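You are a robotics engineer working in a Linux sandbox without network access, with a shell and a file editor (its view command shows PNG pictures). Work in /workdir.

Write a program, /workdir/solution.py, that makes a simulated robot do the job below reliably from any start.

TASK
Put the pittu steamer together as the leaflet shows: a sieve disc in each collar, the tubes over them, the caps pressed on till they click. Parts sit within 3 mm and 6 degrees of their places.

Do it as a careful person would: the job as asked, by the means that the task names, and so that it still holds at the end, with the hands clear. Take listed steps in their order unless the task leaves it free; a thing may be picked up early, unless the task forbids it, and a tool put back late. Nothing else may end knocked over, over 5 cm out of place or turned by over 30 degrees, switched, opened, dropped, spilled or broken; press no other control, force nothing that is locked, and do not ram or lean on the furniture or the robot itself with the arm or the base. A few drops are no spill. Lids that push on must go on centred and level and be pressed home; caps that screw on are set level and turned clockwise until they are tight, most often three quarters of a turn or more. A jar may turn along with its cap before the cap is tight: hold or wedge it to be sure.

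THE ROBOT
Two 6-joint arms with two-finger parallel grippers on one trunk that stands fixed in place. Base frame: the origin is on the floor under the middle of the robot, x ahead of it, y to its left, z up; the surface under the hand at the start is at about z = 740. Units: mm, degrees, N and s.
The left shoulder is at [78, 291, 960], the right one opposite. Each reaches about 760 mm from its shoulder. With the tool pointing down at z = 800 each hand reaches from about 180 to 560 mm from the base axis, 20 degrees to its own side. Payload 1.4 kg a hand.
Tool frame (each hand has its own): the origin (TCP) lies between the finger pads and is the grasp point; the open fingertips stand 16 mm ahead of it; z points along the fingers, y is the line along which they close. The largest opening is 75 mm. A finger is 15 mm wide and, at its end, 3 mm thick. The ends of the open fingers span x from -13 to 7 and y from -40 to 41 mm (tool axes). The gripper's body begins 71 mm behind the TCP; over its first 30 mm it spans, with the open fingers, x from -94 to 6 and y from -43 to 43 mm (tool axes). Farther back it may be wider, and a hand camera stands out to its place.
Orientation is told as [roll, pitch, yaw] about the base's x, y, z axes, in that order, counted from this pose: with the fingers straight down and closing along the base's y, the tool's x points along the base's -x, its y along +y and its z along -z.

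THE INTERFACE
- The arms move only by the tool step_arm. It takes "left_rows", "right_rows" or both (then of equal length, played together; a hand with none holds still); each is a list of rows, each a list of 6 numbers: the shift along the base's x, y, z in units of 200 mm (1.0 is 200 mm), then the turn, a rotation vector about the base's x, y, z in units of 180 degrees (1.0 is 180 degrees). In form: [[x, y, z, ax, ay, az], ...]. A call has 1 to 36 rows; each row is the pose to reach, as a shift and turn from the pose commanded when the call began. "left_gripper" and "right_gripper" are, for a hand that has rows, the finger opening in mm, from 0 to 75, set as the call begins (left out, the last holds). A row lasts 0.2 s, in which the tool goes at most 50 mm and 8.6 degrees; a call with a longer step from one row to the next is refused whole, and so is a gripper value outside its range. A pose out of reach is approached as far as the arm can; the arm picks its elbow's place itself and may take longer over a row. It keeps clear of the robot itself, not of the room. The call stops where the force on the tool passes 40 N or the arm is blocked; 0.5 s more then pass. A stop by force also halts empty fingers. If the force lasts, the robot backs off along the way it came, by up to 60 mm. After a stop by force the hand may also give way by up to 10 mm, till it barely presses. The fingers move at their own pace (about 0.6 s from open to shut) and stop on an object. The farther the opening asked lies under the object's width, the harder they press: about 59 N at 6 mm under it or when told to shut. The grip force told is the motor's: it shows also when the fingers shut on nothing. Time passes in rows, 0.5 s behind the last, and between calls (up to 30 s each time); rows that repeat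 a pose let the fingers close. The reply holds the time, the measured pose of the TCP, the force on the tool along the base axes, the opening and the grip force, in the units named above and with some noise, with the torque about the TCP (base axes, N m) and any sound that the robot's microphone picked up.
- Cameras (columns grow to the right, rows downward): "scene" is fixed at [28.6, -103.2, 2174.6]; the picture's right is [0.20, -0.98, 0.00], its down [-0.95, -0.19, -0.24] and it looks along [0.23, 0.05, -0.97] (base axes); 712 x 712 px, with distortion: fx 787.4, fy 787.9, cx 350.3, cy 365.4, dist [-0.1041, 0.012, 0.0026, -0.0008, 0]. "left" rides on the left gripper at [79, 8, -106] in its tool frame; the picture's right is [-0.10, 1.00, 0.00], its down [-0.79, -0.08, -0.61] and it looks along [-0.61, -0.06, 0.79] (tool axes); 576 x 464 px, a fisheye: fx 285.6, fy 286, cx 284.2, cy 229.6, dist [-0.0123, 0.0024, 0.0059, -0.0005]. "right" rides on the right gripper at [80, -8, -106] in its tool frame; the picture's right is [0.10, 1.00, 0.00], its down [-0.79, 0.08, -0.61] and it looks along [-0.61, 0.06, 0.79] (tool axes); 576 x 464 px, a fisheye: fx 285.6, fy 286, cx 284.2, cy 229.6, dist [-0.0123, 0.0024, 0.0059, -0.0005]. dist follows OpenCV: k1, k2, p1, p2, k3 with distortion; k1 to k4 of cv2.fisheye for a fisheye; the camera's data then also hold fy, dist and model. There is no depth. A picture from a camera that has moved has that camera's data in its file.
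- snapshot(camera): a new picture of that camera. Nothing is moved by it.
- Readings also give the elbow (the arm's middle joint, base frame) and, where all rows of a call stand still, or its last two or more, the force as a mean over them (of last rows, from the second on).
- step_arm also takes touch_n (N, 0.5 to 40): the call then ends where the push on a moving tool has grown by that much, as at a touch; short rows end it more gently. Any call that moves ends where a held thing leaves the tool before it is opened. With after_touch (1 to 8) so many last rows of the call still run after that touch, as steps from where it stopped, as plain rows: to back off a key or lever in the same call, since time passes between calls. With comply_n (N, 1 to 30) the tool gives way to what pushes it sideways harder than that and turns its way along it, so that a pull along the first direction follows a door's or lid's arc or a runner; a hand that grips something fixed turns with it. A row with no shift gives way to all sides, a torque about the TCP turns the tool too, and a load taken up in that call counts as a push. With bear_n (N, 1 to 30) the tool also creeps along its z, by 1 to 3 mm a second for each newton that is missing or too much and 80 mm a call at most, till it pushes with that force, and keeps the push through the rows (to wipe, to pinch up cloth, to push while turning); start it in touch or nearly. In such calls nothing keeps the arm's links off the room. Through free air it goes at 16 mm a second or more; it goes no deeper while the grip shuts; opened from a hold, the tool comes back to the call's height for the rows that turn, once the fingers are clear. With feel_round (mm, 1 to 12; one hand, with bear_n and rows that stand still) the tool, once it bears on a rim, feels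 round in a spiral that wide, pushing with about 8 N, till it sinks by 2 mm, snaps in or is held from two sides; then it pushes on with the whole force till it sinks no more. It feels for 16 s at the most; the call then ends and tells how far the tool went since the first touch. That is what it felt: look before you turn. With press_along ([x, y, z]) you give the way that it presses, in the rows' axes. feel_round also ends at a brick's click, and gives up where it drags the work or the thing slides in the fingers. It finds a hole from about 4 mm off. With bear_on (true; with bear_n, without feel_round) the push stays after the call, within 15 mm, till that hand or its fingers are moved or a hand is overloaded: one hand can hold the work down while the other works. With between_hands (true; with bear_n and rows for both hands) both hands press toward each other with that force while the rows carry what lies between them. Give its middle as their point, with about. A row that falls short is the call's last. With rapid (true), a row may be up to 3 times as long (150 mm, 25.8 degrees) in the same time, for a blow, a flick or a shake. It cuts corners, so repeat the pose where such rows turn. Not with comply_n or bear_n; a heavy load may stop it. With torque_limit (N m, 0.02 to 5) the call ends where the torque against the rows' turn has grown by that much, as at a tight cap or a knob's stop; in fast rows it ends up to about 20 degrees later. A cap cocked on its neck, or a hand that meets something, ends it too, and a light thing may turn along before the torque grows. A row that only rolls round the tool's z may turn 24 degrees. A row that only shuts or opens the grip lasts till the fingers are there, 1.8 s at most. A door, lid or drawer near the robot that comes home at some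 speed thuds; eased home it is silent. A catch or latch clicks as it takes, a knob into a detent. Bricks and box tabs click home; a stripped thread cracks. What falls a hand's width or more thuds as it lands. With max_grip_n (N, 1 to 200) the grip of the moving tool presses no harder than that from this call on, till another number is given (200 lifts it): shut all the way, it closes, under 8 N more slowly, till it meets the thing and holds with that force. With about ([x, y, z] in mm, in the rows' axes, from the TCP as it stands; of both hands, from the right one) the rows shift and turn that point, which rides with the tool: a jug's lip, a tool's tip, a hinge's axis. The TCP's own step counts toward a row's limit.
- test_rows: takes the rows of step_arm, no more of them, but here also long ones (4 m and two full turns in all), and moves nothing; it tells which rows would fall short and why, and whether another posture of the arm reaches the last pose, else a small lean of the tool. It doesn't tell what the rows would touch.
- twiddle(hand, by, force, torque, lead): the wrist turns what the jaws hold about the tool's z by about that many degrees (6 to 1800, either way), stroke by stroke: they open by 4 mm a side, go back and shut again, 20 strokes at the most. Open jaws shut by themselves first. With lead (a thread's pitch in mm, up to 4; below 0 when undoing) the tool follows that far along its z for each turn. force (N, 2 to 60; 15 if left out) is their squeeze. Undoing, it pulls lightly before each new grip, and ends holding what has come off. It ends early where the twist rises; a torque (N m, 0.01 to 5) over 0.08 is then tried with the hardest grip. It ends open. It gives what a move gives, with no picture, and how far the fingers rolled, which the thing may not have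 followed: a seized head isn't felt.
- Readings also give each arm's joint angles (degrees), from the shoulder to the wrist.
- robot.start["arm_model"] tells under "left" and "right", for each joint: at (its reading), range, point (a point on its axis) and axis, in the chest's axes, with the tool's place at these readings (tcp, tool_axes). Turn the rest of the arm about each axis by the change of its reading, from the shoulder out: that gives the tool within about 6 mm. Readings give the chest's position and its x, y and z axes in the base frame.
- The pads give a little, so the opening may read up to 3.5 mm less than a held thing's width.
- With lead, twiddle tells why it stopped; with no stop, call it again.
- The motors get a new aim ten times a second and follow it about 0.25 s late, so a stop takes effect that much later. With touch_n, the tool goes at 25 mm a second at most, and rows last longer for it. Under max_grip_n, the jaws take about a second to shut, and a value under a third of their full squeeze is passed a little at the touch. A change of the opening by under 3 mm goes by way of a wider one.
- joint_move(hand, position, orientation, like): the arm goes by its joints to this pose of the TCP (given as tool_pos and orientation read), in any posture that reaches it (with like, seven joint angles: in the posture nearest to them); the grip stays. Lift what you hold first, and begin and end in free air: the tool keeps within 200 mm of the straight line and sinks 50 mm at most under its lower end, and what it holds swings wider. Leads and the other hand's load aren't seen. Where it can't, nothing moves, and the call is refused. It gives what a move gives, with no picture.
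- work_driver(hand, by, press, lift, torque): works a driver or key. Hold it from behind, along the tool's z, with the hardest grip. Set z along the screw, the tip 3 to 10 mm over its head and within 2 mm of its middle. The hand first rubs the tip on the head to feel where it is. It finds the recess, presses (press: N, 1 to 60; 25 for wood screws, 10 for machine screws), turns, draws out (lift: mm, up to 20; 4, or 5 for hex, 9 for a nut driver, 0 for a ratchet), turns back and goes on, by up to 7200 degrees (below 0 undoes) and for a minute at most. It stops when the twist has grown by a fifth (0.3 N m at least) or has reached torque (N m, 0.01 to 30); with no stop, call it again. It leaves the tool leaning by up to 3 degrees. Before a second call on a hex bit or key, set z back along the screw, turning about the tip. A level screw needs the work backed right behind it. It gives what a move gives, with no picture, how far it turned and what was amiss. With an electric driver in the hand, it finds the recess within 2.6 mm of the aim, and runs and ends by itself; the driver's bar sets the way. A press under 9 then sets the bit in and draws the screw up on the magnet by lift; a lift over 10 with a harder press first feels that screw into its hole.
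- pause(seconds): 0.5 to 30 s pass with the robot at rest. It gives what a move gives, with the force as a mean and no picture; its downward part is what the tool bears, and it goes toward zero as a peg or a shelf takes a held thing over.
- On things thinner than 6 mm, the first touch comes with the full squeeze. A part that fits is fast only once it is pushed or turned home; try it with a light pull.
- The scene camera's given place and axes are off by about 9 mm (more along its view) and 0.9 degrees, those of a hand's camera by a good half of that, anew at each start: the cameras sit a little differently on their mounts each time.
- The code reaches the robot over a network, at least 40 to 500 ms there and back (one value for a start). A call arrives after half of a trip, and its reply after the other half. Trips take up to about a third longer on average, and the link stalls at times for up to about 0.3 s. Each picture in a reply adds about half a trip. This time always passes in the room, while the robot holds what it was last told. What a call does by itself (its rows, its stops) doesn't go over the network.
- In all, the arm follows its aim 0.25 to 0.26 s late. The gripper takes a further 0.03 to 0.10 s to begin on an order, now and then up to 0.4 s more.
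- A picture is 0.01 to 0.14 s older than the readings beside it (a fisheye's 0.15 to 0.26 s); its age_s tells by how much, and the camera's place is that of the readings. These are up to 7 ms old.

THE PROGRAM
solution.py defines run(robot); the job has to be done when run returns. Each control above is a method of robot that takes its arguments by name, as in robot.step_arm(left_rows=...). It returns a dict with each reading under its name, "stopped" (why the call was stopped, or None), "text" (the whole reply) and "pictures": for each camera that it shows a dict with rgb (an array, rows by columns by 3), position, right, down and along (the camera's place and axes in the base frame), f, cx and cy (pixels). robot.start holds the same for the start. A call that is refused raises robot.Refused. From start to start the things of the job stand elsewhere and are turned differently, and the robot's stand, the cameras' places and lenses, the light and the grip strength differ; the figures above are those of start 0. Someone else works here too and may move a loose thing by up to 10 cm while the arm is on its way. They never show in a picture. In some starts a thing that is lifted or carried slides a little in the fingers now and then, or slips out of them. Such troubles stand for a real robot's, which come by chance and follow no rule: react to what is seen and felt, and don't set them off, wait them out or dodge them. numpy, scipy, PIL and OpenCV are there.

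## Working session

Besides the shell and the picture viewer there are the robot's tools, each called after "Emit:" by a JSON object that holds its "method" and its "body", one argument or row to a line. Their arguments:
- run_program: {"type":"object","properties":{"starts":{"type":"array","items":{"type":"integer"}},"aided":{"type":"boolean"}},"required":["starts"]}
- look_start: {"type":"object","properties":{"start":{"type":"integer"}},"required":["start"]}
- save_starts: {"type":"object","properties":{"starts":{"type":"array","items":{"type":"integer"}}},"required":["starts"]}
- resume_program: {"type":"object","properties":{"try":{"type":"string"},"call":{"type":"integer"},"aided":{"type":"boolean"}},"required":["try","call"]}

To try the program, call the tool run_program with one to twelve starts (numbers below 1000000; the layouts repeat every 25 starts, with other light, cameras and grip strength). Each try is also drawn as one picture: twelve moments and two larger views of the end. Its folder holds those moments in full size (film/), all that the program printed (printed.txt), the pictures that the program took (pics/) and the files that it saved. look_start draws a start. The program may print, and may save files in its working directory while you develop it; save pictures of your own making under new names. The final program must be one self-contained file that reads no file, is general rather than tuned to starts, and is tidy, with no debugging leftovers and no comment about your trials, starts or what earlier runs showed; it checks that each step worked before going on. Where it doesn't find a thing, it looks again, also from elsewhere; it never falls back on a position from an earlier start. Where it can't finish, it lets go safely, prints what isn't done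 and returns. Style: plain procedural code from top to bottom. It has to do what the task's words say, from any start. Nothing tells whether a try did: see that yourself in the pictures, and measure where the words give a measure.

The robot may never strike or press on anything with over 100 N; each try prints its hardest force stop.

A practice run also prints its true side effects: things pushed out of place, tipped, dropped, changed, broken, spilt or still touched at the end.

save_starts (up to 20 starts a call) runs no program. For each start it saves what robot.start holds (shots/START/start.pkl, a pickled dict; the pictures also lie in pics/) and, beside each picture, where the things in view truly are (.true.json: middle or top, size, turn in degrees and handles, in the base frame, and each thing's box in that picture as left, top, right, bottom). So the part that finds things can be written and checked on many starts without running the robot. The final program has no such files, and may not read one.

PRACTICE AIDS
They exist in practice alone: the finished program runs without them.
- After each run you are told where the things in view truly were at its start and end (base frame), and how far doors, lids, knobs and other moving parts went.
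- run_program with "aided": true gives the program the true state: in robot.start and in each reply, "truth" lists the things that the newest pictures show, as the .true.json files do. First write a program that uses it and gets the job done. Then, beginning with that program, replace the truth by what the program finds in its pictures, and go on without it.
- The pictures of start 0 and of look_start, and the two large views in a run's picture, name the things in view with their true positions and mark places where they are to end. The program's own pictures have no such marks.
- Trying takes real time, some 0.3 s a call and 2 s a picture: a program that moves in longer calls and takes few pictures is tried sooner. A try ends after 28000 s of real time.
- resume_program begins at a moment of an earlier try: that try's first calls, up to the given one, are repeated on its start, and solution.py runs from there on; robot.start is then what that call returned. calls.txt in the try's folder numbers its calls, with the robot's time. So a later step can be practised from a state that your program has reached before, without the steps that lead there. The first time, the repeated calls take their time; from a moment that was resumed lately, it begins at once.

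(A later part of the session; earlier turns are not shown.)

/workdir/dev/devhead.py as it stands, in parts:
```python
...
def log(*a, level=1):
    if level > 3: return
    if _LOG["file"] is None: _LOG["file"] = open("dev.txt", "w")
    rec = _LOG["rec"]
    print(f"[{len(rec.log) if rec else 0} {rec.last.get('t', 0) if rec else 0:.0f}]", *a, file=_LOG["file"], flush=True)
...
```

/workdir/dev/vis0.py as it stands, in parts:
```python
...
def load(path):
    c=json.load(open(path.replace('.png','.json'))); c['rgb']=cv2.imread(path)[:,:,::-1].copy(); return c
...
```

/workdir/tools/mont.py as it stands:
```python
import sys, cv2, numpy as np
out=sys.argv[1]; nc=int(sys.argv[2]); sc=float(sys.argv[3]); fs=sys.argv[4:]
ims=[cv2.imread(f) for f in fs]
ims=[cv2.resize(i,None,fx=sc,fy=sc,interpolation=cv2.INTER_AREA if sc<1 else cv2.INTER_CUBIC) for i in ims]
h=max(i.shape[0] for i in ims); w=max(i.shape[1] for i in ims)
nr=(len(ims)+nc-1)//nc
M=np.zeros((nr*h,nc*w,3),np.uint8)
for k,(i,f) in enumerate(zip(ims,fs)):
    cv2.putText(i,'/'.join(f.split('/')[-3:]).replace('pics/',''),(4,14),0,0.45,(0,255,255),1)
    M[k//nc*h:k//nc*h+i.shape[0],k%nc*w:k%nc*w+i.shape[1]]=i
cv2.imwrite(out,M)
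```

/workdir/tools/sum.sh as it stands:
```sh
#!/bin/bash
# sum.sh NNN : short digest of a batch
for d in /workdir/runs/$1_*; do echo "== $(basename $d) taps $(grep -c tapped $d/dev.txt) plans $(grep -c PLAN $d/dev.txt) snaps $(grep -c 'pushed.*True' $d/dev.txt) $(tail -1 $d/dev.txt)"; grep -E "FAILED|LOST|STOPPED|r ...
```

Emit:
{"method": "run_program", "body": {
  "starts": [2,7,9,10,11,15,16,18,19,20],
  "aided": true
}}

```text
start 2: the program ran to its end; ended at 303 s after 112 calls; force stops 0; side effects: none; picture: runs/014_start2/film.png
truly, at the start (base frame, mm): steamer pot middle [543.0, 6.0, 781.0], turned -80.0 degrees; three-collar lid middle [521.0, 387.0, 753.0], turned -6.0 degrees; sieve disc middle [376.0, 355.0, 751.0], turned 170.0 degrees; steaming tube middle [570.0, -198.0, 802.0], turned -41.0 degrees; sieve disc middle [358.0, 463.0, 751.0], turned -177.0 degrees; steaming tube middle [527.0, -304.0, 802.0], turned 63.0 degrees; sieve disc middle [600.0, 164.0, 751.0], turned 99.0 degrees; steaming tube middle [739.0, -294.0, 802.0], turned -38.0 degrees; tube cap middle [322.0, 92.0, 755.0], turned 38.0 degrees; tube cap middle [446.0, -155.0, 755.0], turned -7.0 degrees; tube cap middle [316.0, -205.0, 755.0], turned 153.0 degrees; stove wick middle [360.0, -574.0, 774.0], turned -90.0 degrees; stove wick middle [400.0, -574.0, 774.0], turned -90.0 degrees; wide pierced sleeve middle [495.0, -495.0, 778.0], turned -90.0 degrees; stove wick middle [360.0, -610.0, 774.0], turned -90.0 degrees; stove wick middle [400.0, -610.0, 774.0], turned -90.0 degrees
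truly, at the end (base frame, mm): steamer pot middle [406.0, -20.0, 781.0], turned -73.0 degrees; three-collar lid middle [405.0, -20.0, 827.0], turned -102.0 degrees; sieve disc middle [456.0, -32.0, 846.0], turned 120.0 degrees; steaming tube middle [570.0, -198.0, 802.0], turned -41.0 degrees; sieve disc middle [358.0, 463.0, 751.0], turned -177.0 degrees; steaming tube middle [527.0, -304.0, 802.0], turned 63.0 degrees; sieve disc middle [389.0, 29.0, 846.0], turned 73.0 degrees; steaming tube middle [739.0, -294.0, 802.0], turned -38.0 degrees; tube cap middle [322.0, 92.0, 755.0], turned 38.0 degrees; tube cap middle [446.0, -155.0, 755.0], turned -7.0 degrees; tube cap middle [316.0, -205.0, 755.0], turned 153.0 degrees; stove wick middle [360.0, -574.0, 774.0], turned -90.0 degrees; stove wick middle [400.0, -574.0, 774.0], turned -90.0 degrees; wide pierced sleeve middle [495.0, -495.0, 778.0], turned -90.0 degrees; stove wick middle [360.0, -610.0, 774.0], turned -90.0 degrees; stove wick middle [400.0, -610.0, 774.0], turned -90.0 degrees
Not in place: disc, tube, tube, tube, cap, cap, cap

start 7: the program ran to its end; ended at 744 s after 296 calls; force stops 0; side effects: none; picture: runs/014_start7/film.png
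truly, at the start (base frame, mm): steamer pot middle [618.0, -44.0, 781.0], turned -106.0 degrees; three-collar lid middle [654.0, 267.0, 753.0], turned 11.0 degrees; sieve disc middle [492.0, 148.0, 751.0], turned 108.0 degrees; steaming tube middle [681.0, -266.0, 802.0], turned 116.0 degrees; sieve disc middle [406.0, 86.0, 751.0], turned 19.0 degrees; steaming tube middle [791.0, -380.0, 802.0], turned -35.0 degrees; sieve disc middle [437.0, 231.0, 751.0], turned 20.0 degrees; steaming tube middle [454.0, -322.0, 802.0], turned 33.0 degrees; tube cap middle [413.0, -121.0, 755.0], turned 29.0 degrees; tube cap middle [582.0, -225.0, 755.0], turned 94.0 degrees; tube cap middle [559.0, -440.0, 755.0], turned 59.0 degrees; stove wick middle [460.0, -674.0, 774.0], turned -90.0 degrees; stove wick middle [460.0, -710.0, 774.0], turned -90.0 degrees; stove wick middle [500.0, -674.0, 774.0], turned -90.0 degrees; stove wick middle [500.0, -710.0, 774.0], turned -90.0 degrees; stove wick middle [460.0, -746.0, 774.0], turned -90.0 degrees
truly, at the end (base frame, mm): steamer pot middle [501.0, -6.0, 781.0], turned -113.0 degrees; three-collar lid middle [501.0, -7.0, 827.0], turned -36.0 degrees; steaming tube middle [533.0, 35.0, 887.0], turned 145.0 degrees; steaming tube middle [449.0, -1.0, 887.0], turned -33.0 degrees; steaming tube middle [522.0, -54.0, 887.0], turned 107.0 degrees; tube cap middle [533.0, 35.0, 953.0], turned 29.0 degrees; tube cap middle [449.0, -1.0, 953.0], turned 123.0 degrees; tube cap middle [522.0, -54.0, 953.0], turned 103.0 degrees
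The steamer is put together.

start 9: the program ran to its end; ended at 820 s after 313 calls; force stops 0; side effects: none; picture: runs/014_start9/film.png
truly, at the start (base frame, mm): steamer pot middle [609.0, -66.0, 781.0], turned -82.0 degrees; three-collar lid middle [608.0, 234.0, 753.0], turned -94.0 degrees; sieve disc middle [388.0, 47.0, 751.0], turned 133.0 degrees; steaming tube middle [566.0, -240.0, 802.0], turned 125.0 degrees; sieve disc middle [442.0, 261.0, 751.0], turned -3.0 degrees; steaming tube middle [744.0, -340.0, 802.0], turned -50.0 degrees; sieve disc middle [403.0, 380.0, 751.0], turned 26.0 degrees; steaming tube middle [673.0, -448.0, 802.0], turned 65.0 degrees; tube cap middle [390.0, -70.0, 755.0], turned -105.0 degrees; tube cap middle [457.0, -282.0, 755.0], turned -62.0 degrees; tube cap middle [486.0, -459.0, 755.0], turned 80.0 degrees; stove wick middle [410.0, -674.0, 774.0], turned -90.0 degrees; stove wick middle [450.0, -674.0, 774.0], turned -90.0 degrees; stove wick middle [410.0, -710.0, 774.0], turned -90.0 degrees; wide pierced sleeve middle [545.0, -595.0, 778.0], turned -90.0 degrees; stove wick middle [450.0, -710.0, 774.0], turned -90.0 degrees
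truly, at the end (base frame, mm): steamer pot middle [448.0, -67.0, 781.0], turned -93.0 degrees; three-collar lid middle [448.0, -68.0, 827.0], turned -104.0 degrees; sieve disc middle [499.0, -81.0, 846.0], turned 129.0 degrees; steaming tube middle [498.0, -81.0, 887.0], turned 145.0 degrees; sieve disc middle [413.0, -106.0, 846.0], turned -46.0 degrees; steaming tube middle [413.0, -105.0, 887.0], turned -22.0 degrees; sieve disc middle [434.0, -19.0, 846.0], turned -27.0 degrees; steaming tube middle [434.0, -19.0, 887.0], turned 75.0 degrees; tube cap middle [498.0, -81.0, 953.0], turned -114.0 degrees; tube cap middle [434.0, -19.0, 953.0], turned -27.0 degrees; tube cap middle [413.0, -105.0, 953.0], turned 129.0 degrees
The steamer is put together.

start 10: the program ran to its end; ended at 424 s after 148 calls; force stops 0; side effects: none; picture: runs/014_start10/film.png
truly, at the start (base frame, mm): steamer pot middle [558.0, 19.0, 781.0], turned -86.0 degrees; three-collar lid middle [529.0, 258.0, 753.0], turned -174.0 degrees; sieve disc middle [376.0, 99.0, 751.0], turned -55.0 degrees; steaming tube middle [605.0, -351.0, 802.0], turned -128.0 degrees; sieve disc middle [371.0, 188.0, 751.0], turned 83.0 degrees; steaming tube middle [610.0, -132.0, 802.0], turned 100.0 degrees; sieve disc middle [381.0, 5.0, 751.0], turned -5.0 degrees; steaming tube middle [440.0, -275.0, 802.0], turned 113.0 degrees; tube cap middle [373.0, -103.0, 755.0], turned -110.0 degrees; tube cap middle [482.0, -173.0, 755.0], turned -99.0 degrees; tube cap middle [359.0, -419.0, 755.0], turned 8.0 degrees; wide pierced sleeve middle [495.0, -545.0, 778.0], turned -90.0 degrees
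truly, at the end (base frame, mm): steamer pot middle [402.0, -40.0, 781.0], turned -102.0 degrees; three-collar lid middle [403.0, -40.0, 827.0], turned 135.0 degrees; sieve disc middle [388.0, 10.0, 846.0], turned -84.0 degrees; steaming tube middle [605.0, -351.0, 802.0], turned -128.0 degrees; sieve disc middle [453.0, -53.0, 846.0], turned 61.0 degrees; steaming tube middle [496.0, -387.0, 804.0], turned 90.0 degrees; sieve disc middle [467.0, -409.0, 751.0], turned -64.0 degrees; steaming tube middle [440.0, -275.0, 802.0], turned 113.0 degrees; tube cap middle [325.0, -161.0, 755.0], turned -110.0 degrees; tube cap middle [482.0, -173.0, 755.0], turned -99.0 degrees; tube cap middle [359.0, -419.0, 755.0], turned 8.0 degrees; stove wick middle [360.0, -624.0, 774.0], turned -90.0 degrees; wide pierced sleeve middle [495.0, -545.0, 778.0], turned -90.0 degrees; stove wick middle [400.0, -624.0, 774.0], turned -90.0 degrees; stove wick middle [360.0, -660.0, 774.0], turned -90.0 degrees
Not in place: disc, tube, tube, tube, cap, cap, cap

start 11: the program crashed; ended at 482 s after 187 calls; force stops 0; side effects: none; picture: runs/014_start11/film.png
truly, at the start (base frame, mm): steamer pot middle [552.0, 19.0, 781.0], turned 92.0 degrees; three-collar lid middle [565.0, 247.0, 753.0], turned 94.0 degrees; sieve disc middle [360.0, 187.0, 751.0], turned 103.0 degrees; steaming tube middle [370.0, 94.0, 802.0], turned -108.0 degrees; sieve disc middle [383.0, 322.0, 751.0], turned -65.0 degrees; steaming tube middle [497.0, -210.0, 802.0], turned -35.0 degrees; sieve disc middle [428.0, 392.0, 751.0], turned 154.0 degrees; steaming tube middle [373.0, 2.0, 802.0], turned 104.0 degrees; tube cap middle [669.0, -133.0, 755.0], turned -97.0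 degrees; tube cap middle [708.0, -234.0, 755.0], turned 167.0 degrees; tube cap middle [384.0, -370.0, 755.0], turned -22.0 degrees; stove wick middle [360.0, -574.0, 774.0], turned -90.0 degrees; stove wick middle [400.0, -574.0, 774.0], turned -90.0 degrees; stove wick middle [360.0, -610.0, 774.0], turned -90.0 degrees; stove wick middle [400.0, -610.0, 774.0], turned -90.0 degrees; wide pierced sleeve middle [495.0, -495.0, 778.0], turned -90.0 degrees
truly, at the end (base frame, mm): steamer pot middle [519.0, 11.0, 781.0], turned 90.0 degrees; three-collar lid middle [519.0, 11.0, 827.0], turned 107.0 degrees; steaming tube middle [557.0, -24.0, 887.0], turned -132.0 degrees; sieve disc middle [530.0, 62.0, 846.0], turned -95.0 degrees; steaming tube middle [497.0, -210.0, 802.0], turned -35.0 degrees; sieve disc middle [470.0, -5.0, 846.0], turned 103.0 degrees; steaming tube middle [491.0, -327.0, 802.0], turned 14.0 degrees; tube cap middle [669.0, -133.0, 755.0], turned -97.0 degrees; tube cap middle [708.0, -234.0, 755.0], turned 167.0 degrees; tube cap middle [384.0, -370.0, 755.0], turned -22.0 degrees; stove wick middle [360.0, -574.0, 774.0], turned -90.0 degrees; stove wick middle [400.0, -574.0, 774.0], turned -90.0 degrees; wide pierced sleeve middle [495.0, -495.0, 778.0], turned -90.0 degrees; stove wick middle [360.0, -610.0, 774.0], turned -90.0 degrees; stove wick middle [400.0, -610.0, 774.0], turned -90.0 degrees; wick block middle [380.0, -610.0, 753.0], turned -90.0 degrees
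Traceback (most recent call last):
  File "solution.py", line 1716, in run
    _run(rec)
    ~~~~^^^^^
  File "solution.py", line 1684, in run
    take_stock(job)
    ~~~~~~~~~~^^^^^
  File "solution.py", line 1674, in take_stock
    if clearance(job, arm, joints_for(arm, pose)[None], 75)[0] > ROOMY and travel(job, arm, pose):
                           ~~~~~~~~~~~~~~~~~~~~~^^^^^^
TypeError: 'NoneType' object is not subscriptable

start 15: the program ran to its end; ended at 735 s after 298 calls; force stops 0; side effects: none; picture: runs/014_start15/film.png
truly, at the start (base frame, mm): steamer pot middle [541.0, 59.0, 781.0], turned -7.0 degrees; three-collar lid middle [575.0, 404.0, 753.0], turned -180.0 degrees; sieve disc middle [468.0, 221.0, 751.0], turned 48.0 degrees; steaming tube middle [614.0, -133.0, 802.0], turned -98.0 degrees; sieve disc middle [403.0, 449.0, 751.0], turned -58.0 degrees; steaming tube middle [551.0, -234.0, 802.0], turned 22.0 degrees; sieve disc middle [350.0, 197.0, 751.0], turned -60.0 degrees; steaming tube middle [510.0, -124.0, 802.0], turned 101.0 degrees; tube cap middle [334.0, -14.0, 755.0], turned 1.0 degrees; tube cap middle [352.0, -114.0, 755.0], turned 33.0 degrees; tube cap middle [435.0, -237.0, 755.0], turned -120.0 degrees; stove wick middle [360.0, -574.0, 774.0], turned -90.0 degrees; stove wick middle [400.0, -574.0, 774.0], turned -90.0 degrees; stove wick middle [360.0, -610.0, 774.0], turned -90.0 degrees; wide pierced sleeve middle [495.0, -495.0, 778.0], turned -90.0 degrees; stove wick middle [400.0, -610.0, 774.0], turned -90.0 degrees
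truly, at the end (base frame, mm): steamer pot middle [400.0, 20.0, 781.0], turned -17.0 degrees; three-collar lid middle [399.0, 20.0, 827.0], turned 141.0 degrees; sieve disc middle [366.0, -21.0, 846.0], turned 12.0 degrees; steaming tube middle [366.0, -20.0, 887.0], turned -72.0 degrees; sieve disc middle [450.0, 11.0, 846.0], turned -118.0 degrees; steaming tube middle [450.0, 11.0, 887.0], turned 53.0 degrees; sieve disc middle [380.0, 68.0, 846.0], turned -76.0 degrees; steaming tube middle [380.0, 69.0, 887.0], turned 128.0 degrees; tube cap middle [380.0, 69.0, 953.0], turned 4.0 degrees; tube cap middle [366.0, -20.0, 953.0], turned 83.0 degrees; tube cap middle [450.0, 11.0, 953.0], turned -91.0 degrees; stove wick middle [360.0, -574.0, 774.0], turned -90.0 degrees; stove wick middle [400.0, -574.0, 774.0], turned -90.0 degrees; stove wick middle [360.0, -610.0, 774.0], turned -90.0 degrees; wide pierced sleeve middle [495.0, -495.0, 778.0], turned -90.0 degrees; stove wick middle [400.0, -610.0, 774.0], turned -90.0 degrees
The steamer is put together.

start 16: the program ran to its end; ended at 826 s after 329 calls; force stops 0; side effects: none; picture: runs/014_start16/film.png
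truly, at the start (base frame, mm): steamer pot middle [502.0, -120.0, 781.0], turned 8.0 degrees; three-collar lid middle [533.0, 116.0, 753.0], turned -2.0 degrees; sieve disc middle [372.0, 273.0, 751.0], turned -13.0 degrees; steaming tube middle [360.0, -475.0, 802.0], turned -113.0 degrees; sieve disc middle [343.0, 63.0, 751.0], turned 150.0 degrees; steaming tube middle [535.0, -534.0, 802.0], turned -140.0 degrees; sieve disc middle [356.0, -48.0, 751.0], turned -98.0 degrees; steaming tube middle [307.0, -136.0, 802.0], turned 3.0 degrees; tube cap middle [551.0, -296.0, 755.0], turned -124.0 degrees; tube cap middle [341.0, -354.0, 755.0], turned -13.0 degrees; tube cap middle [258.0, -462.0, 755.0], turned 66.0 degrees
truly, at the end (base frame, mm): steamer pot middle [425.0, -52.0, 781.0], turned 23.0 degrees; three-collar lid middle [426.0, -52.0, 827.0], turned -44.0 degrees; sieve disc middle [375.0, -39.0, 846.0], turned -56.0 degrees; steaming tube middle [461.0, -15.0, 887.0], turned -47.0 degrees; sieve disc middle [440.0, -102.0, 846.0], turned 143.0 degrees; steaming tube middle [376.0, -39.0, 887.0], turned -66.0 degrees; sieve disc middle [463.0, -15.0, 846.0], turned -87.0 degrees; steaming tube middle [440.0, -101.0, 887.0], turned 17.0 degrees; tube cap middle [440.0, -101.0, 953.0], turned -97.0 degrees; tube cap middle [461.0, -15.0, 953.0], turned -31.0 degrees; tube cap middle [376.0, -39.0, 953.0], turned -174.0 degrees
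The steamer is put together.

start 18: the program ran to its end; ended at 951 s after 405 calls; force stops 0; side effects: none; picture: runs/014_start18/film.png
truly, at the start (base frame, mm): steamer pot middle [625.0, -85.0, 781.0], turned 89.0 degrees; three-collar lid middle [581.0, 196.0, 753.0], turned -81.0 degrees; sieve disc middle [396.0, -296.0, 751.0], turned 91.0 degrees; steaming tube middle [520.0, -283.0, 802.0], turned -157.0 degrees; sieve disc middle [398.0, 316.0, 751.0], turned -88.0 degrees; steaming tube middle [762.0, -379.0, 802.0], turned 0.0 degrees; sieve disc middle [486.0, 10.0, 751.0], turned -91.0 degrees; steaming tube middle [577.0, -473.0, 802.0], turned 173.0 degrees; tube cap middle [463.0, -88.0, 755.0], turned -111.0 degrees; tube cap middle [371.0, -84.0, 755.0], turned -73.0 degrees; tube cap middle [471.0, -424.0, 755.0], turned 122.0 degrees; stove wick middle [410.0, -724.0, 774.0], turned -90.0 degrees; stove wick middle [450.0, -724.0, 774.0], turned -90.0 degrees; stove wick middle [410.0, -760.0, 774.0], turned -90.0 degrees; stove wick middle [450.0, -760.0, 774.0], turned -90.0 degrees; wick block middle [430.0, -760.0, 753.0], turned -90.0 degrees
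truly, at the end (base frame, mm): steamer pot middle [450.0, -7.0, 781.0], turned 89.0 degrees; three-collar lid middle [450.0, -8.0, 827.0], turned -99.0 degrees; steaming tube middle [501.0, -16.0, 887.0], turned -127.0 degrees; steaming tube middle [417.0, -49.0, 887.0], turned 46.0 degrees; steaming tube middle [430.0, 40.0, 887.0], turned -125.0 degrees; tube cap middle [430.0, 40.0, 953.0], turned -102.0 degrees; tube cap middle [417.0, -49.0, 953.0], turned -72.0 degrees; tube cap middle [501.0, -16.0, 953.0], turned 169.0 degrees
The steamer is put together.

start 19: the program crashed; ended at 611 s after 225 calls; force stops 0; side effects: pittu tube2 on the floor; picture: runs/014_start19/film.png
truly, at the start (base frame, mm): steamer pot middle [553.0, -152.0, 781.0], turned 168.0 degrees; three-collar lid middle [539.0, 113.0, 753.0], turned -76.0 degrees; sieve disc middle [388.0, 22.0, 751.0], turned 171.0 degrees; steaming tube middle [641.0, -312.0, 802.0], turned -85.0 degrees; sieve disc middle [353.0, -99.0, 751.0], turned -96.0 degrees; steaming tube middle [679.0, -428.0, 802.0], turned 166.0 degrees; sieve disc middle [358.0, 203.0, 751.0], turned 9.0 degrees; steaming tube middle [549.0, -455.0, 802.0], turned -113.0 degrees; tube cap middle [331.0, -217.0, 755.0], turned 108.0 degrees; tube cap middle [486.0, -324.0, 755.0], turned 115.0 degrees; tube cap middle [371.0, -524.0, 755.0], turned 44.0 degrees; stove wick middle [360.0, -774.0, 774.0], turned -90.0 degrees; stove wick middle [400.0, -774.0, 774.0], turned -90.0 degrees; wide pierced sleeve middle [495.0, -695.0, 778.0], turned -90.0 degrees; stove wick middle [360.0, -810.0, 774.0], turned -90.0 degrees; stove wick middle [400.0, -810.0, 774.0], turned -90.0 degrees
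truly, at the end (base frame, mm): steamer pot middle [416.0, -105.0, 781.0], turned -179.0 degrees; three-collar lid middle [416.0, -106.0, 827.0], turned -109.0 degrees; sieve disc middle [378.0, -140.0, 846.0], turned 177.0 degrees; steaming tube middle [466.0, -122.0, 887.0], turned -57.0 degrees; sieve disc middle [489.0, -215.0, 751.0], turned -25.0 degrees; steaming tube middle [679.0, -428.0, 802.0], turned 166.0 degrees; sieve disc middle [407.0, -55.0, 846.0], turned -19.0 degrees; steaming tube middle [177.0, -333.0, 30.0], turned -91.0 degrees; tube cap middle [331.0, -217.0, 755.0], turned 108.0 degrees; tube cap middle [486.0, -324.0, 755.0], turned 115.0 degrees; tube cap middle [371.0, -524.0, 755.0], turned 44.0 degrees
Traceback (most recent call last):
  File "solution.py", line 1716, in run
    _run(rec)
    ~~~~^^^^^
  File "solution.py", line 1684, in run
    take_stock(job)
    ~~~~~~~~~~^^^^^
  File "solution.py", line 1674, in take_stock
    if clearance(job, arm, joints_for(arm, pose)[None], 75)[0] > ROOMY and travel(job, arm, pose):
                           ~~~~~~~~~~~~~~~~~~~~~^^^^^^
TypeError: 'NoneType' object is not subscriptable

start 20: the program ran to its end; ended at 806 s after 302 calls; force stops 0; side effects: none; picture: runs/014_start20/film.png
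truly, at the start (base frame, mm): steamer pot middle [597.0, 69.0, 781.0], turned 96.0 degrees; three-collar lid middle [561.0, 332.0, 753.0], turned -81.0 degrees; sieve disc middle [436.0, -5.0, 751.0], turned -96.0 degrees; steaming tube middle [656.0, -209.0, 802.0], turned -15.0 degrees; sieve disc middle [381.0, 376.0, 751.0], turned 81.0 degrees; steaming tube middle [594.0, -99.0, 802.0], turned 1.0 degrees; sieve disc middle [391.0, 108.0, 751.0], turned -1.0 degrees; steaming tube middle [469.0, -336.0, 802.0], turned -93.0 degrees; tube cap middle [591.0, -361.0, 755.0], turned 156.0 degrees; tube cap middle [534.0, -219.0, 755.0], turned -41.0 degrees; tube cap middle [422.0, -197.0, 755.0], turned 177.0 degrees; stove wick middle [410.0, -574.0, 774.0], turned -90.0 degrees; stove wick middle [410.0, -610.0, 774.0], turned -90.0 degrees; stove wick middle [450.0, -574.0, 774.0], turned -90.0 degrees; stove wick middle [410.0, -646.0, 774.0], turned -90.0 degrees; stove wick middle [450.0, -610.0, 774.0], turned -90.0 degrees
truly, at the end (base frame, mm): steamer pot middle [446.0, -40.0, 781.0], turned 96.0 degrees; three-collar lid middle [447.0, -41.0, 827.0], turned -102.0 degrees; sieve disc middle [498.0, -50.0, 846.0], turned -104.0 degrees; steaming tube middle [430.0, 8.0, 887.0], turned -24.0 degrees; sieve disc middle [430.0, 9.0, 846.0], turned 29.0 degrees; steaming tube middle [413.0, -80.0, 887.0], turned -28.0 degrees; sieve disc middle [412.0, -80.0, 846.0], turned 0.0 degrees; steaming tube middle [497.0, -52.0, 887.0], turned -58.0 degrees; tube cap middle [413.0, -80.0, 953.0], turned -164.0 degrees; tube cap middle [430.0, 8.0, 953.0], turned -11.0 degrees; tube cap middle [497.0, -52.0, 953.0], turned -169.0 degrees; stove wick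 middle [410.0, -574.0, 774.0], turned -90.0 degrees; stove wick middle [450.0, -574.0, 774.0], turned -90.0 degrees; stove wick middle [410.0, -610.0, 774.0], turned -90.0 degrees; wide pierced sleeve middle [545.0, -495.0, 778.0], turned -90.0 degrees; stove wick middle [450.0, -610.0, 774.0], turned -90.0 degrees
The steamer is put together.
```

```bash
cd /workdir && tools/sum.sh 014
```

```text
== 014_start10 taps 3 plans 7 snaps 0 [148 423] cpu 67.739286159
[148 423] PLAN none
== 014_start11 taps 6 plans 8 snaps 0 [187 482] cpu 74.060608725
[51 142] STOPPED stopped in row 10 (left hand): the held thing left the tool; the commanded pose is now the measured one t: 141.9
[53 143] FAILED pot
[67 181] FAILED pot
TypeError: 'NoneType' object is not subscriptable
== 014_start15 taps 10 plans 12 snaps 3 [298 735] cpu 85.335400041
== 014_start16 taps 11 plans 13 snaps 3 [329 826] cpu 128.81119323
[158 393] FAILED disc
== 014_start18 taps 13 plans 14 snaps 3 [405 950] cpu 93.829249407
== 014_start19 taps 8 plans 9 snaps 0 [225 611] cpu 92.987243234
[49 141] STOPPED stopped in row 18 (right hand): the held thing left the tool; the commanded pose is now the measured one t: 141.0
[51 142]   look r pot* MISSED q0.22 s4 t4.3 (-42 34 59 t0)
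[52 142]   look r pot* MISSED q0.25 s4 t4.3 (-42 34 59 t0)
[52 142]   LOST from the hand pot 0.0
[52 142] FAILED pot
[186 489]   LOST from the hand tube 52.9
[186 489] FAILED tube
TypeError: 'NoneType' object is not subscriptable
== 014_start2 taps 3 plans 5 snaps 0 [112 303] cpu 56.511861115
[112 303] PLAN none
== 014_start20 taps 10 plans 12 snaps 3 [302 805] cpu 90.728371727
== 014_start7 taps 10 plans 11 snaps 3 [296 744] cpu 83.380406981
== 014_start9 taps 10 plans 13 snaps 3 [313 819] cpu 95.579907239
[66 183] STOPPED stopped in row 15 (left hand): the held thing left the tool; the commanded pose is now the measured one t: 183.2
[67 184]   LOST from the hand lid 0.0
[67 184] FAILED lid
```

```bash
cd /workdir && for s in 2 10; do echo == $s; grep -E "PLAN|found|FAILED|LOST" runs/014_start$s/dev.txt | cut -c1-150 | tail -22; done; python tools/mont.py view/a.png 2 1 runs/014_start2/map.png runs/014_start10/map.png
```

```text
== 2
[6 4] found scene lid [502. 406.] 0.85
[6 4] found scene pot [518.  18.] 0.92
[6 4] found scene cap [ 422. -154.] 0.94
[6 4] found scene cap [298.  94.] 0.93
[6 4] found scene cap [ 290. -206.] 0.93
[6 4] found scene disc [582. 166.] 0.84
[6 4] found scene disc [738. -62.] 0.6
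[6 4] found scene disc [694. -30.] 0.58
[6 4] found scene tube [ 550. -198.] 0.62
[6 4] found scene tube [ 506. -306.] 0.56
[6 4] found scene tube [ 718. -298.] 0.51
[8 21] found left disc [374. 354.] 0.86
[21 68] found scene disc [758. -66.] 0.59
[21 68] PLAN pot [542.   4.] -> [406. -22. 740.] left lean 26 yaws -52 -43 cost 17 12
[40 121] found scene disc [758. -66.] 0.6
[40 121] PLAN lid [522. 385.] -> [405. -22. 814.] left lean 18 yaws 414 -43 cost 9 1
[64 180] found scene disc [758. -66.] 0.6
[64 180] PLAN disc [377. 353.] -> [456. -34. 835.] left lean 26 yaws 10 -40 cost 10 2
[90 247] found scene disc [758. -66.] 0.59
[90 247] PLAN disc [601. 162.] -> [389.  27. 835.] left lean 26 yaws -14 -40 cost 11 2
[112 303] found scene disc [758. -66.] 0.59
[112 303] PLAN none
== 10
[6 5] found scene lid [538. 250.] 0.84
[6 5] found scene pot [562.  10.] 0.92
[6 5] found scene cap [ 498. -170.] 0.94
[6 5] found scene cap [ 390. -102.] 0.93
[6 5] found scene disc [398. 102.] 0.83
[6 5] found scene disc [394. 190.] 0.83
[6 5] found scene disc [402.  10.] 0.82
[6 5] found scene tube [ 622. -354.] 0.69
[6 5] found scene tube [ 626. -134.] 0.65
[6 5] found scene tube [ 454. -274.] 0.64
[15 49] found right cap [ 358. -422.] 0.92
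[21 69] PLAN disc [381.   2.] -> [ 470. -410.  740.] right lean 18 yaws 43 -15 cost 26 6
[40 123] found scene cap [ 326. -162.] 0.93
[40 123] PLAN pot [558.  15.] -> [398. -46. 740.] right lean 26 yaws 52 37 cost 20 14
[59 178] PLAN lid [531. 256.] -> [402. -43. 814.] left lean 18 yaws 366 -45 cost 4 1
[84 241] found scene disc [ 774. -174.] 0.62
[84 241] PLAN disc [372. 185.] -> [453. -56. 835.] left lean 26 yaws -20 -42 cost 10 2
[106 304] found scene disc [ 774. -174.] 0.63
[106 304] PLAN disc [377.  97.] -> [389.   7. 835.] left lean 18 yaws -13 -42 cost 15 1
[128 365] PLAN tube [ 611. -136.] -> [ 490. -390.  740.] right lean 26 yaws -3 -12 cost 24 3
[148 423] found scene disc [ 774. -174.] 0.62
[148 423] PLAN none
```

View /workdir/view/a.png

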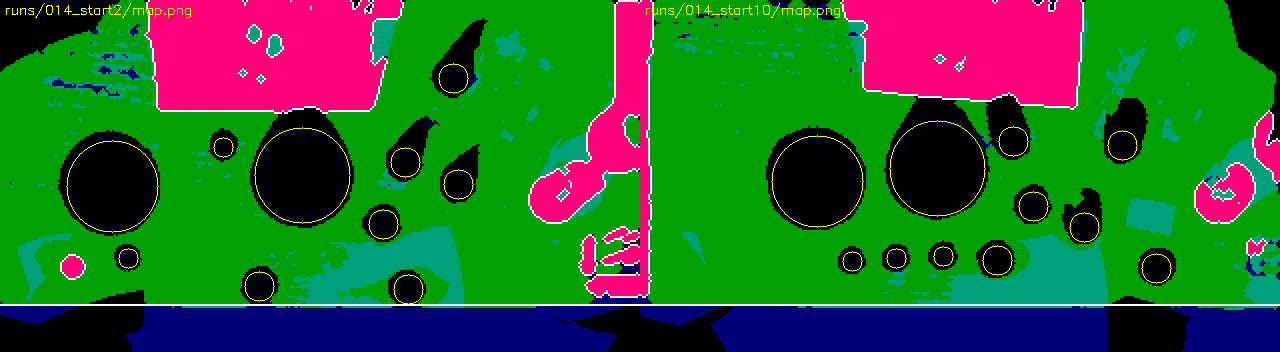

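View /workdir/runs/014_start10/film.png

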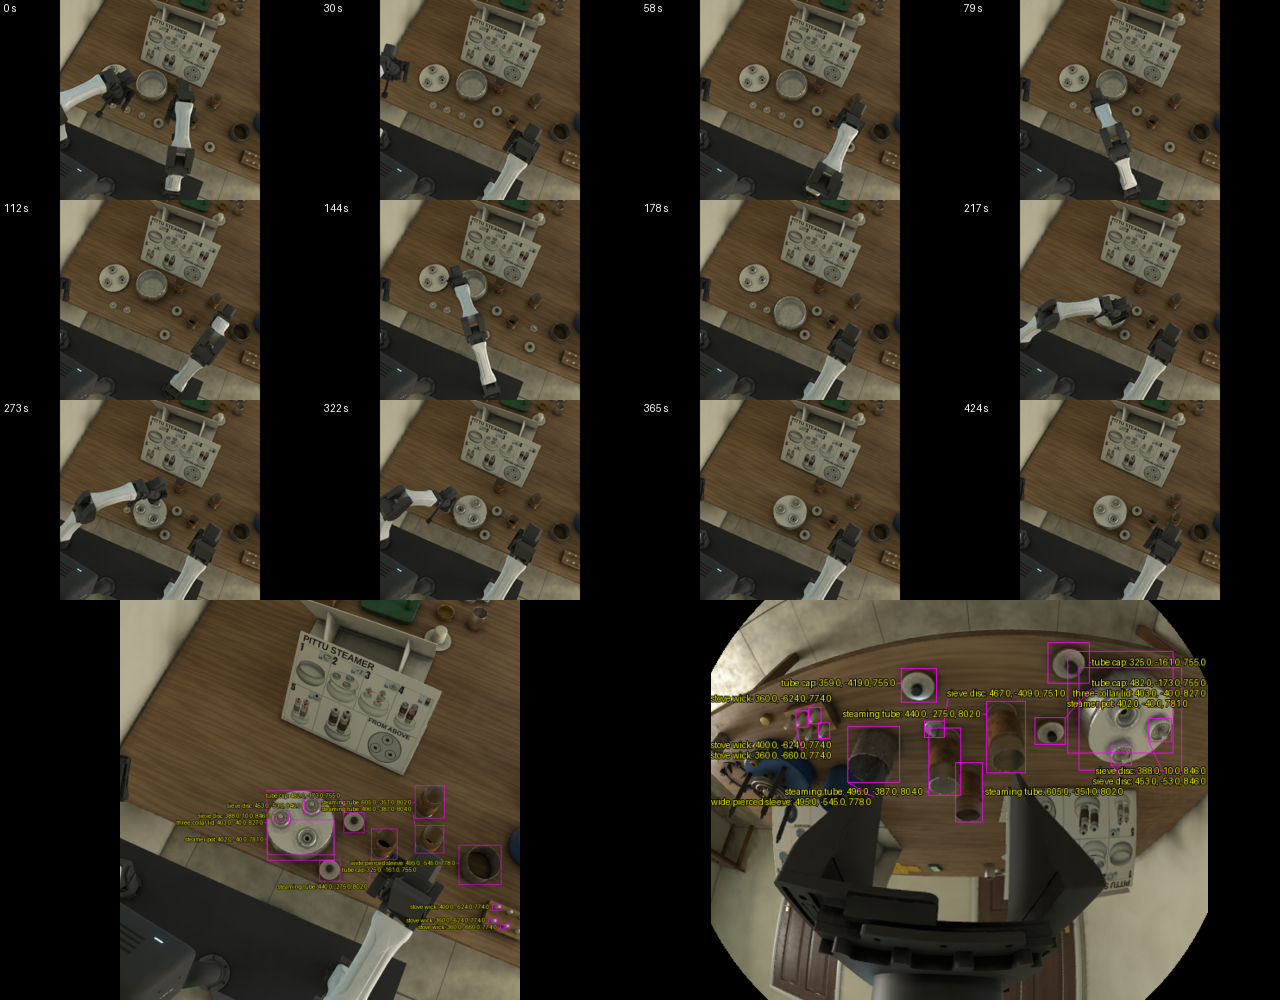

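```bash
cd /workdir && grep -E "disc MISSED|disc LOST|PLAN" runs/014_start10/dev.txt | cut -c1-200 | head -20; echo; sed -n '/^\[21 /,$p' runs/014_start11/dev.txt | grep -E "PLAN|found|FAILED|LOST|MISSED|gripped|pot" | cut -c1-170; echo; sed -n '/^\[21 /,$p' runs/014_start19/dev.txt | grep -E "PLAN|found|FAILED|LOST|sits|tapped" | cut -c1-170
```

```text
[21 69] PLAN disc [381.   2.] -> [ 470. -410.  740.] right lean 18 yaws 43 -15 cost 26 6
[40 123]   look s disc MISSED q0.21 s1 (-1 -4 -0 t0)
[40 123] PLAN pot [558.  15.] -> [398. -46. 740.] right lean 26 yaws 52 37 cost 20 14
[59 178]   look s disc MISSED q0.15 s1 (-1 -4 -0 t0)
[59 178] PLAN lid [531. 256.] -> [402. -43. 814.] left lean 18 yaws 366 -45 cost 4 1
[84 241] PLAN disc [372. 185.] -> [453. -56. 835.] left lean 26 yaws -20 -42 cost 10 2
[106 304] PLAN disc [377.  97.] -> [389.   7. 835.] left lean 18 yaws -13 -42 cost 15 1
[128 365] PLAN tube [ 611. -136.] -> [ 490. -390.  740.] right lean 26 yaws -3 -12 cost 24 3
[139 399]   look r tube* q0.75 s0 t0.8 (-1 -4 0 t1) | disc MISSED q0.08 s1 (323 -124 -95 t0)
[148 423] PLAN none

[21 64]   look s tube MISSED q0.02 s3 (-1 -2 0 t0)
[21 64] PLAN tube [373.   1.] -> [ 490. -330.  740.] right lean 18 yaws 84 -4 cost 14 1
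[26 79]   gripped 58.9 [-0.81 -0.6  -1.64 -0.07 -0.03  0.03]
[40 113]   look s tube MISSED q0.02 s1 (-0 -1 0 t0)
[40 113] PLAN pot [552.  18.] -> [398. -46. 740.] left lean 33 yaws -30 -46 cost 16 11
[43 124]   look l pot q0.83 s5 (-0 -1 0 t0)
[45 129]   look l pot q0.77 s15 (-0 -2 0 t0) | tube MISSED q0.28 s0 (-0 -1 1 t0)
[48 134]   gripped 4.4 [-2.61 -0.05 -0.48 -0.13  0.86 -0.07]
[50 138]   look l pot* q0.82 s5 t4.1 (-1 -0 2 t4)
[53 143]   look l pot* q0.40 s676 t12.3 (-44 -42 182 t0)
[53 143] FAILED pot
[56 153]   look s tube MISSED q0.02 s2 (-1 -1 0 t0)
[56 153] PLAN pot [197. 445.] -> [450. 570. 740.] left lean 33 yaws -30 35 cost 13 4
[59 164]   look l pot ?
[67 181]   look l pot MISSED q-0.03 s676 (-55 583 0 t0)
[67 181] FAILED pot
[69 187]   look s tube MISSED q0.02 s2 (-1 -1 0 t0)
[69 187] found scene pot [518.  10.] 0.89
[69 187] PLAN lid [566. 247.] -> [519.  10. 814.] left lean 26 yaws -26 -12 cost 11 5
[75 206]   gripped 48.8 [-0.58  0.08 -0.99 -0.26  0.24  0.31]
[77 209]   look l lid* q0.83 s1 t0.8 (0 1 1 t1) | cap MISSED q0.29 s0 (-1 -2 0 t0)
[79 215]   look l lid* q0.82 s6 t1.0 (0 -1 1 t1) | pot q0.83 s1 (-0 -1 -0 t0)
[81 219]   look l lid* q0.83 s3 t0.6 (0 -1 1 t1) | pot ?
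[89 234]   look l pot ?
[91 242]   look s tube MISSED q0.02 s2 (-1 -1 0 t0)
[91 242] PLAN disc [384. 322.] -> [530.  61. 835.] left lean 26 yaws 4 -27 cost 17 2
[96 257]   gripped 10.3 [ 0.36  0.06  0.12 -0.14 -0.05 -0.07]
[117 304]   look s tube MISSED q0.02 s1 (-1 -1 0 t0)
[117 304] PLAN disc [429. 392.] -> [469.  -6. 835.] left lean 26 yaws 14 -37 cost 18 2
[122 318]   gripped 10.5 [ 0.64 -0.48  0.7  -0.16 -0.11  0.02]
[140 360]   look s tube MISSED q0.02 s0 (-1 -1 0 t0)
[140 360] PLAN disc [360. 187.] -> [557. -25. 835.] right lean 33 yaws 18 29 cost 22 4
[146 378]   gripped 10.5 [ 0.01  1.41  0.48 -0.03 -0.3   0.13]
[164 420]   look s tube MISSED q0.03 s0 (-0 -1 0 t0)
[164 420] PLAN tube [370.  94.] -> [557. -25. 824.] right lean 39 yaws 52 29 cost 22 6
[169 439]   gripped 58.8 [ 0.26  0.42 -0.21  0.21 -0.06 -0.04]

[21 62] PLAN disc [ 352. -103.] -> [ 450. -430.  740.] right lean 26 yaws 34 -18 cost 21 8
[41 117] PLAN pot [ 552. -156.] -> [ 414. -110.  740.] right lean 18 yaws 16 28 cost 15 15
[52 142]   LOST from the hand pot 0.0
[52 142] FAILED pot
[54 150] found scene pot [ 470. -138.] 0.89
[54 150] PLAN pot [ 474. -138.] -> [ 414. -110.  740.] right lean 26 yaws 21 28 cost 23 16
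[73 198] PLAN lid [540. 110.] -> [ 416. -108.  814.] left lean 26 yaws 344 -49 cost 8 4
[88 238]   tapped [0. 0.] [-0.64  0.53  3.45]
[94 248]   sits [ 0.02 -0.02  0.15 -0.09 -0.11  0.01]
[97 259] PLAN disc [ 449. -430.] -> [ 466. -127.  835.] right lean 26 yaws -18 23 cost 10 2
[111 297]   tapped [0. 0.] [-0.69 -0.24  0.24]
[117 308]   sits [ 0.14  0.54  0.74 -0.42  0.44  0.  ]
[119 315] PLAN disc [359. 199.] -> [407. -58. 835.] left lean 18 yaws -19 -46 cost 14 3
[134 355]   tapped [0. 0.] [-0.01  1.01  0.42]
[140 365]   sits [ 0.75  0.41  0.2   0.08  0.04 -0.  ]
[143 376] PLAN disc [388.  18.] -> [ 377. -144.  835.] left lean 39 yaws -61 -54 cost 27 6
[157 414]   tapped [0. 0.] [ 0.27 -0.32  4.19]
[160 420]   tapped [0. 0.] [-0.07 -0.04  3.55]
[164 429]   tapped [1.2 0. ] [1.04 0.04 3.68]
[169 439]   tapped [-0.97  0.71] [-0.83  0.92  0.47]
[175 450]   sits [-0.2   0.53  1.17  0.76  0.19  0.  ]
[178 460] PLAN tube [ 547. -460.] -> [ 465. -127.  825.] right lean 18 yaws -18 23 cost 7 1
[186 489]   LOST from the hand tube 52.9
[186 489] FAILED tube
[202 552] PLAN tube [ 641. -317.] -> [ 465. -127.  825.] right lean 33 yaws -2 23 cost 19 4
[217 592]   tapped [0. 0.] [-0.71 -0.68  7.72]
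[223 604]   sits [-0.01  0.06  0.42  0.08 -0.18  0.  ]
```

```bash
cd /workdir && sed -n '/^\[178 460\] PLAN/,/^\[202 552\] PLAN/p' runs/014_start19/dev.txt | grep -v glide | cut -c1-220; python - <<'EOF'
import pickle
for run,a,b,h in (('19',180,192,'right'),('19',46,52,'right'),('11',47,56,'left'),('9',62,68,'left')):
  L=pickle.load(open(f'/workdir/runs/014_start{run}/log.pkl','rb')); print(run)
  for i in range(a,b):
    n,k,r=L[i]
    if n=='snapshot': print(i+1,n,[(t['name'][-4:],t['centre'],t['tilt']) for t in r['truth'] if t['tilt']>3 or t['centre'][2]>805]); continue
    print(i+1,n,{a:(len(b) if isinstance(b,list) else b) for a,b in k.items()},r.get(h+'_tool_pos'),r.get(h+'_gripper_width'),r.get(h+'_grip_force'),r.get('heard'),(r.get('stopped') or '')[:60])
EOF
python tools/mont.py view/a.png 2 0.6 runs/014_start19/o185.jpg runs/014_start19/o186.jpg runs/014_start11/o056.jpg runs/014_start10/o040.jpg; ls runs/014_start19/o18*
```

```text
[178 460] PLAN tube [ 547. -460.] -> [ 465. -127.  825.] right lean 18 yaws -18 23 cost 7 1
[178 460]   route 1 665 13 1
[180 470]   look r tube q0.65 s1 (-2 -5 0 t0)
[182 475]   look r tube q0.73 s2 (-1 -5 0 t0)
[182 475]   settle 0 [-0.35 -0.1  -0.4 ] 0.23
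[183 477]   gripped 59.6 [ 0.35  0.3   0.4   0.16  0.14 -0.1 ]
[185 480]   look r tube* q0.40 s17 t1.7 (-4 -5 36 t1)
[185 480]   route 2 905 22 27
[186 489]   LOST from the hand tube 52.9
[186 489] FAILED tube
[186 489]   route 1 567 11 1
[188 495]   look s 
[188 495]   route 1 387 5 1
[190 504]   look l 
[190 504]   route 1 240 10 1
[192 512]   look l 
[192 512]   route 1 276 16 1
[194 517]   look l 
[194 517]   route 1 493 11 1
[195 525]   route 1 355 7 1
[197 529]   look r cap MISSED q0.10 s1 (-1 -4 1 t0)
[197 529]   route 1 253 14 1
[199 536]   look r cap MISSED q0.07 s0 (-1 -4 1 t0)
[199 536]   route 1 283 20 1
[201 543]   look r 
[201 543]   route 1 453 13 1
[202 552] PLAN tube [ 641. -317.] -> [ 465. -127.  825.] right lean 33 yaws -2 23 cost 19 4
19
181 step_arm {'right_rows': 16} [550.3, -463.5, 821.3] 74.5 0.1 None 
182 snapshot [(' lid', [417.0, -106.0, 827.0], 0), ('disc', [378.0, -140.0, 846.0], 0), ('disc', [466.0, -122.0, 846.0], 0), ('disc', [407.0, -54.0, 846.0], 0), ('flet', [803.0, -165.0, 873.0], 0)]
183 step_arm {'right_rows': 4, 'right_gripper': 0.0} [550.3, -463.3, 821.3] 59.6 53.2 None 
184 step_arm {'right_rows': 11} [552.8, -463.7, 864.3] 53.3 52.0 None 
185 snapshot [(' lid', [417.0, -106.0, 827.0], 0), ('disc', [378.0, -140.0, 846.0], 0), ('disc', [466.0, -122.0, 846.0], 0), ('disc', [407.0, -54.0, 846.0], 0), ('flet', [803.0, -165.0, 873.0], 0)]
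186 step_arm {'right_rows': 32} [459.7, -116.9, 969.3] 52.9 51.8 None 
187 step_arm {'right_rows': 29} [254.4, -338.5, 1054.8] 52.6 51.5 None 
188 snapshot [(' lid', [416.0, -106.0, 827.0], 0), ('disc', [378.0, -140.0, 846.0], 0), ('disc', [407.0, -55.0, 846.0], 0), ('tube', [251.0, -335.0, 983.0], 1)]
189 step_arm {'left_rows': 21} [254.7, -338.4, 1055.1] 52.6 51.2 None 
190 snapshot [(' lid', [416.0, -106.0, 827.0], 0), ('disc', [378.0, -140.0, 846.0], 0), ('disc', [407.0, -55.0, 846.0], 0), ('tube', [251.0, -335.0, 984.0], 1)]
191 step_arm {'left_rows': 15} [254.9, -338.3, 1055.3] 52.6 51.3 None 
192 snapshot [(' lid', [416.0, -106.0, 827.0], 0), ('disc', [378.0, -140.0, 846.0], 0), ('disc', [407.0, -55.0, 846.0], 0), ('tube', [252.0, -335.0, 984.0], 1)]
19
47 step_arm {'right_rows': 12} [576.5, -234.5, 862.7] 4.4 53.2 None 
48 snapshot [(' pot', [553.0, -154.0, 817.0], 2), ('flet', [803.0, -165.0, 873.0], 0)]
49 step_arm {'right_rows': 22} [466.4, -171.1, 883.3] 0.0 40.4 None stopped in row 18 (right hand): the held thing left the tool
50 joint_move {'hand': 'right', 'position': 3, 'orientation': 3, 'like': 7} [467.1, -167.8, 884.9] 0.0 40.2 None 
51 snapshot [('flet', [803.0, -165.0, 873.0], 0)]
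52 snapshot [('flet', [803.0, -165.0, 873.0], 0)]
11
48 step_arm {'left_rows': 4, 'left_gripper': 0.0} [508.5, -52.9, 816.8] 4.4 58.7 None 
49 step_arm {'left_rows': 12} [505.6, -49.1, 846.8] 4.4 59.6 None 
50 snapshot [(' pot', [549.0, 21.0, 813.0], 4), ('flet', [808.0, 154.0, 873.0], 0)]
51 step_arm {'left_rows': 28} [420.1, -93.1, 984.5] 0.2 45.0 None stopped in row 10 (left hand): the held thing left the tool;
52 joint_move {'hand': 'left', 'position': 3, 'orientation': 3, 'like': 7} [425.2, -95.3, 987.9] 0.2 44.8 None 
53 snapshot []
54 step_arm {'left_rows': 36} [231.5, 347.9, 1059.1] 0.2 45.4 None 
55 step_arm {'left_rows': 3} [231.5, 348.0, 1059.2] 0.2 45.4 None 
56 snapshot []
9
63 step_arm {'left_rows': 4, 'left_gripper': 0.0} [578.2, 192.6, 767.9] 48.4 56.5 None 
64 step_arm {'left_rows': 12} [575.3, 193.4, 801.8] 48.4 56.9 None 
65 snapshot [('flet', [857.0, -42.0, 873.0], 0)]
66 step_arm {'left_rows': 26} [528.5, 34.4, 915.2] 0.0 40.5 None stopped in row 15 (left hand): the held thing left the tool;
67 joint_move {'hand': 'left', 'position': 3, 'orientation': 3, 'like': 7} [531.5, 38.4, 916.0] 0.0 40.5 None 
68 step_arm {'left_rows': 36} [231.4, 338.7, 1052.9] 0.0 40.6 None 
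runs/014_start19/o180.jpg
runs/014_start19/o182.jpg
runs/014_start19/o185.jpg
runs/014_start19/o188.jpg[ WARN:0@0.057] global loadsave.cpp:275 findDecoder imread_('runs/014_start19/o186.jpg'): can't open/read file: check file path/integrity
Traceback (most recent call last):
  File "/workdir/tools/mont.py", line 4, in <module>
    ims=[cv2.resize(i,None,fx=sc,fy=sc,interpolation=cv2.INTER_AREA if sc<1 else cv2.INTER_CUBIC) for i in ims]
         ~~~~~~~~~~^^^^^^^^^^^^^^^^^^^^^^^^^^^^^^^^^^^^^^^^^^^^^^^^^^^^^^^^^^^^^^^^^^^^^^^^^^^^^^
cv2.error: OpenCV(4.12.0) /io/opencv/modules/imgproc/src/resize.cpp:4208: error: (-215:Assertion failed) !ssize.empty() in function 'resize'
```

```bash
cd /workdir && python - <<'EOF'
import cv2,numpy as np
a=cv2.imread('runs/014_start11/o117.jpg')[560:1260,300:1300]; b=cv2.imread('runs/014_start10/o040.jpg')[560:1260,300:1300]; c=cv2.imread('runs/014_start19/o188.jpg')[560:1260,300:1300]
d=cv2.imread('runs/014_start19/o185.jpg')[150:850,76:1076]
cv2.imwrite('view/a.png',cv2.resize(np.vstack([np.hstack([a,b]),np.hstack([c,d])]),None,fx=0.8,fy=0.8,interpolation=cv2.INTER_AREA))
EOF
```

```text
(no output)
```

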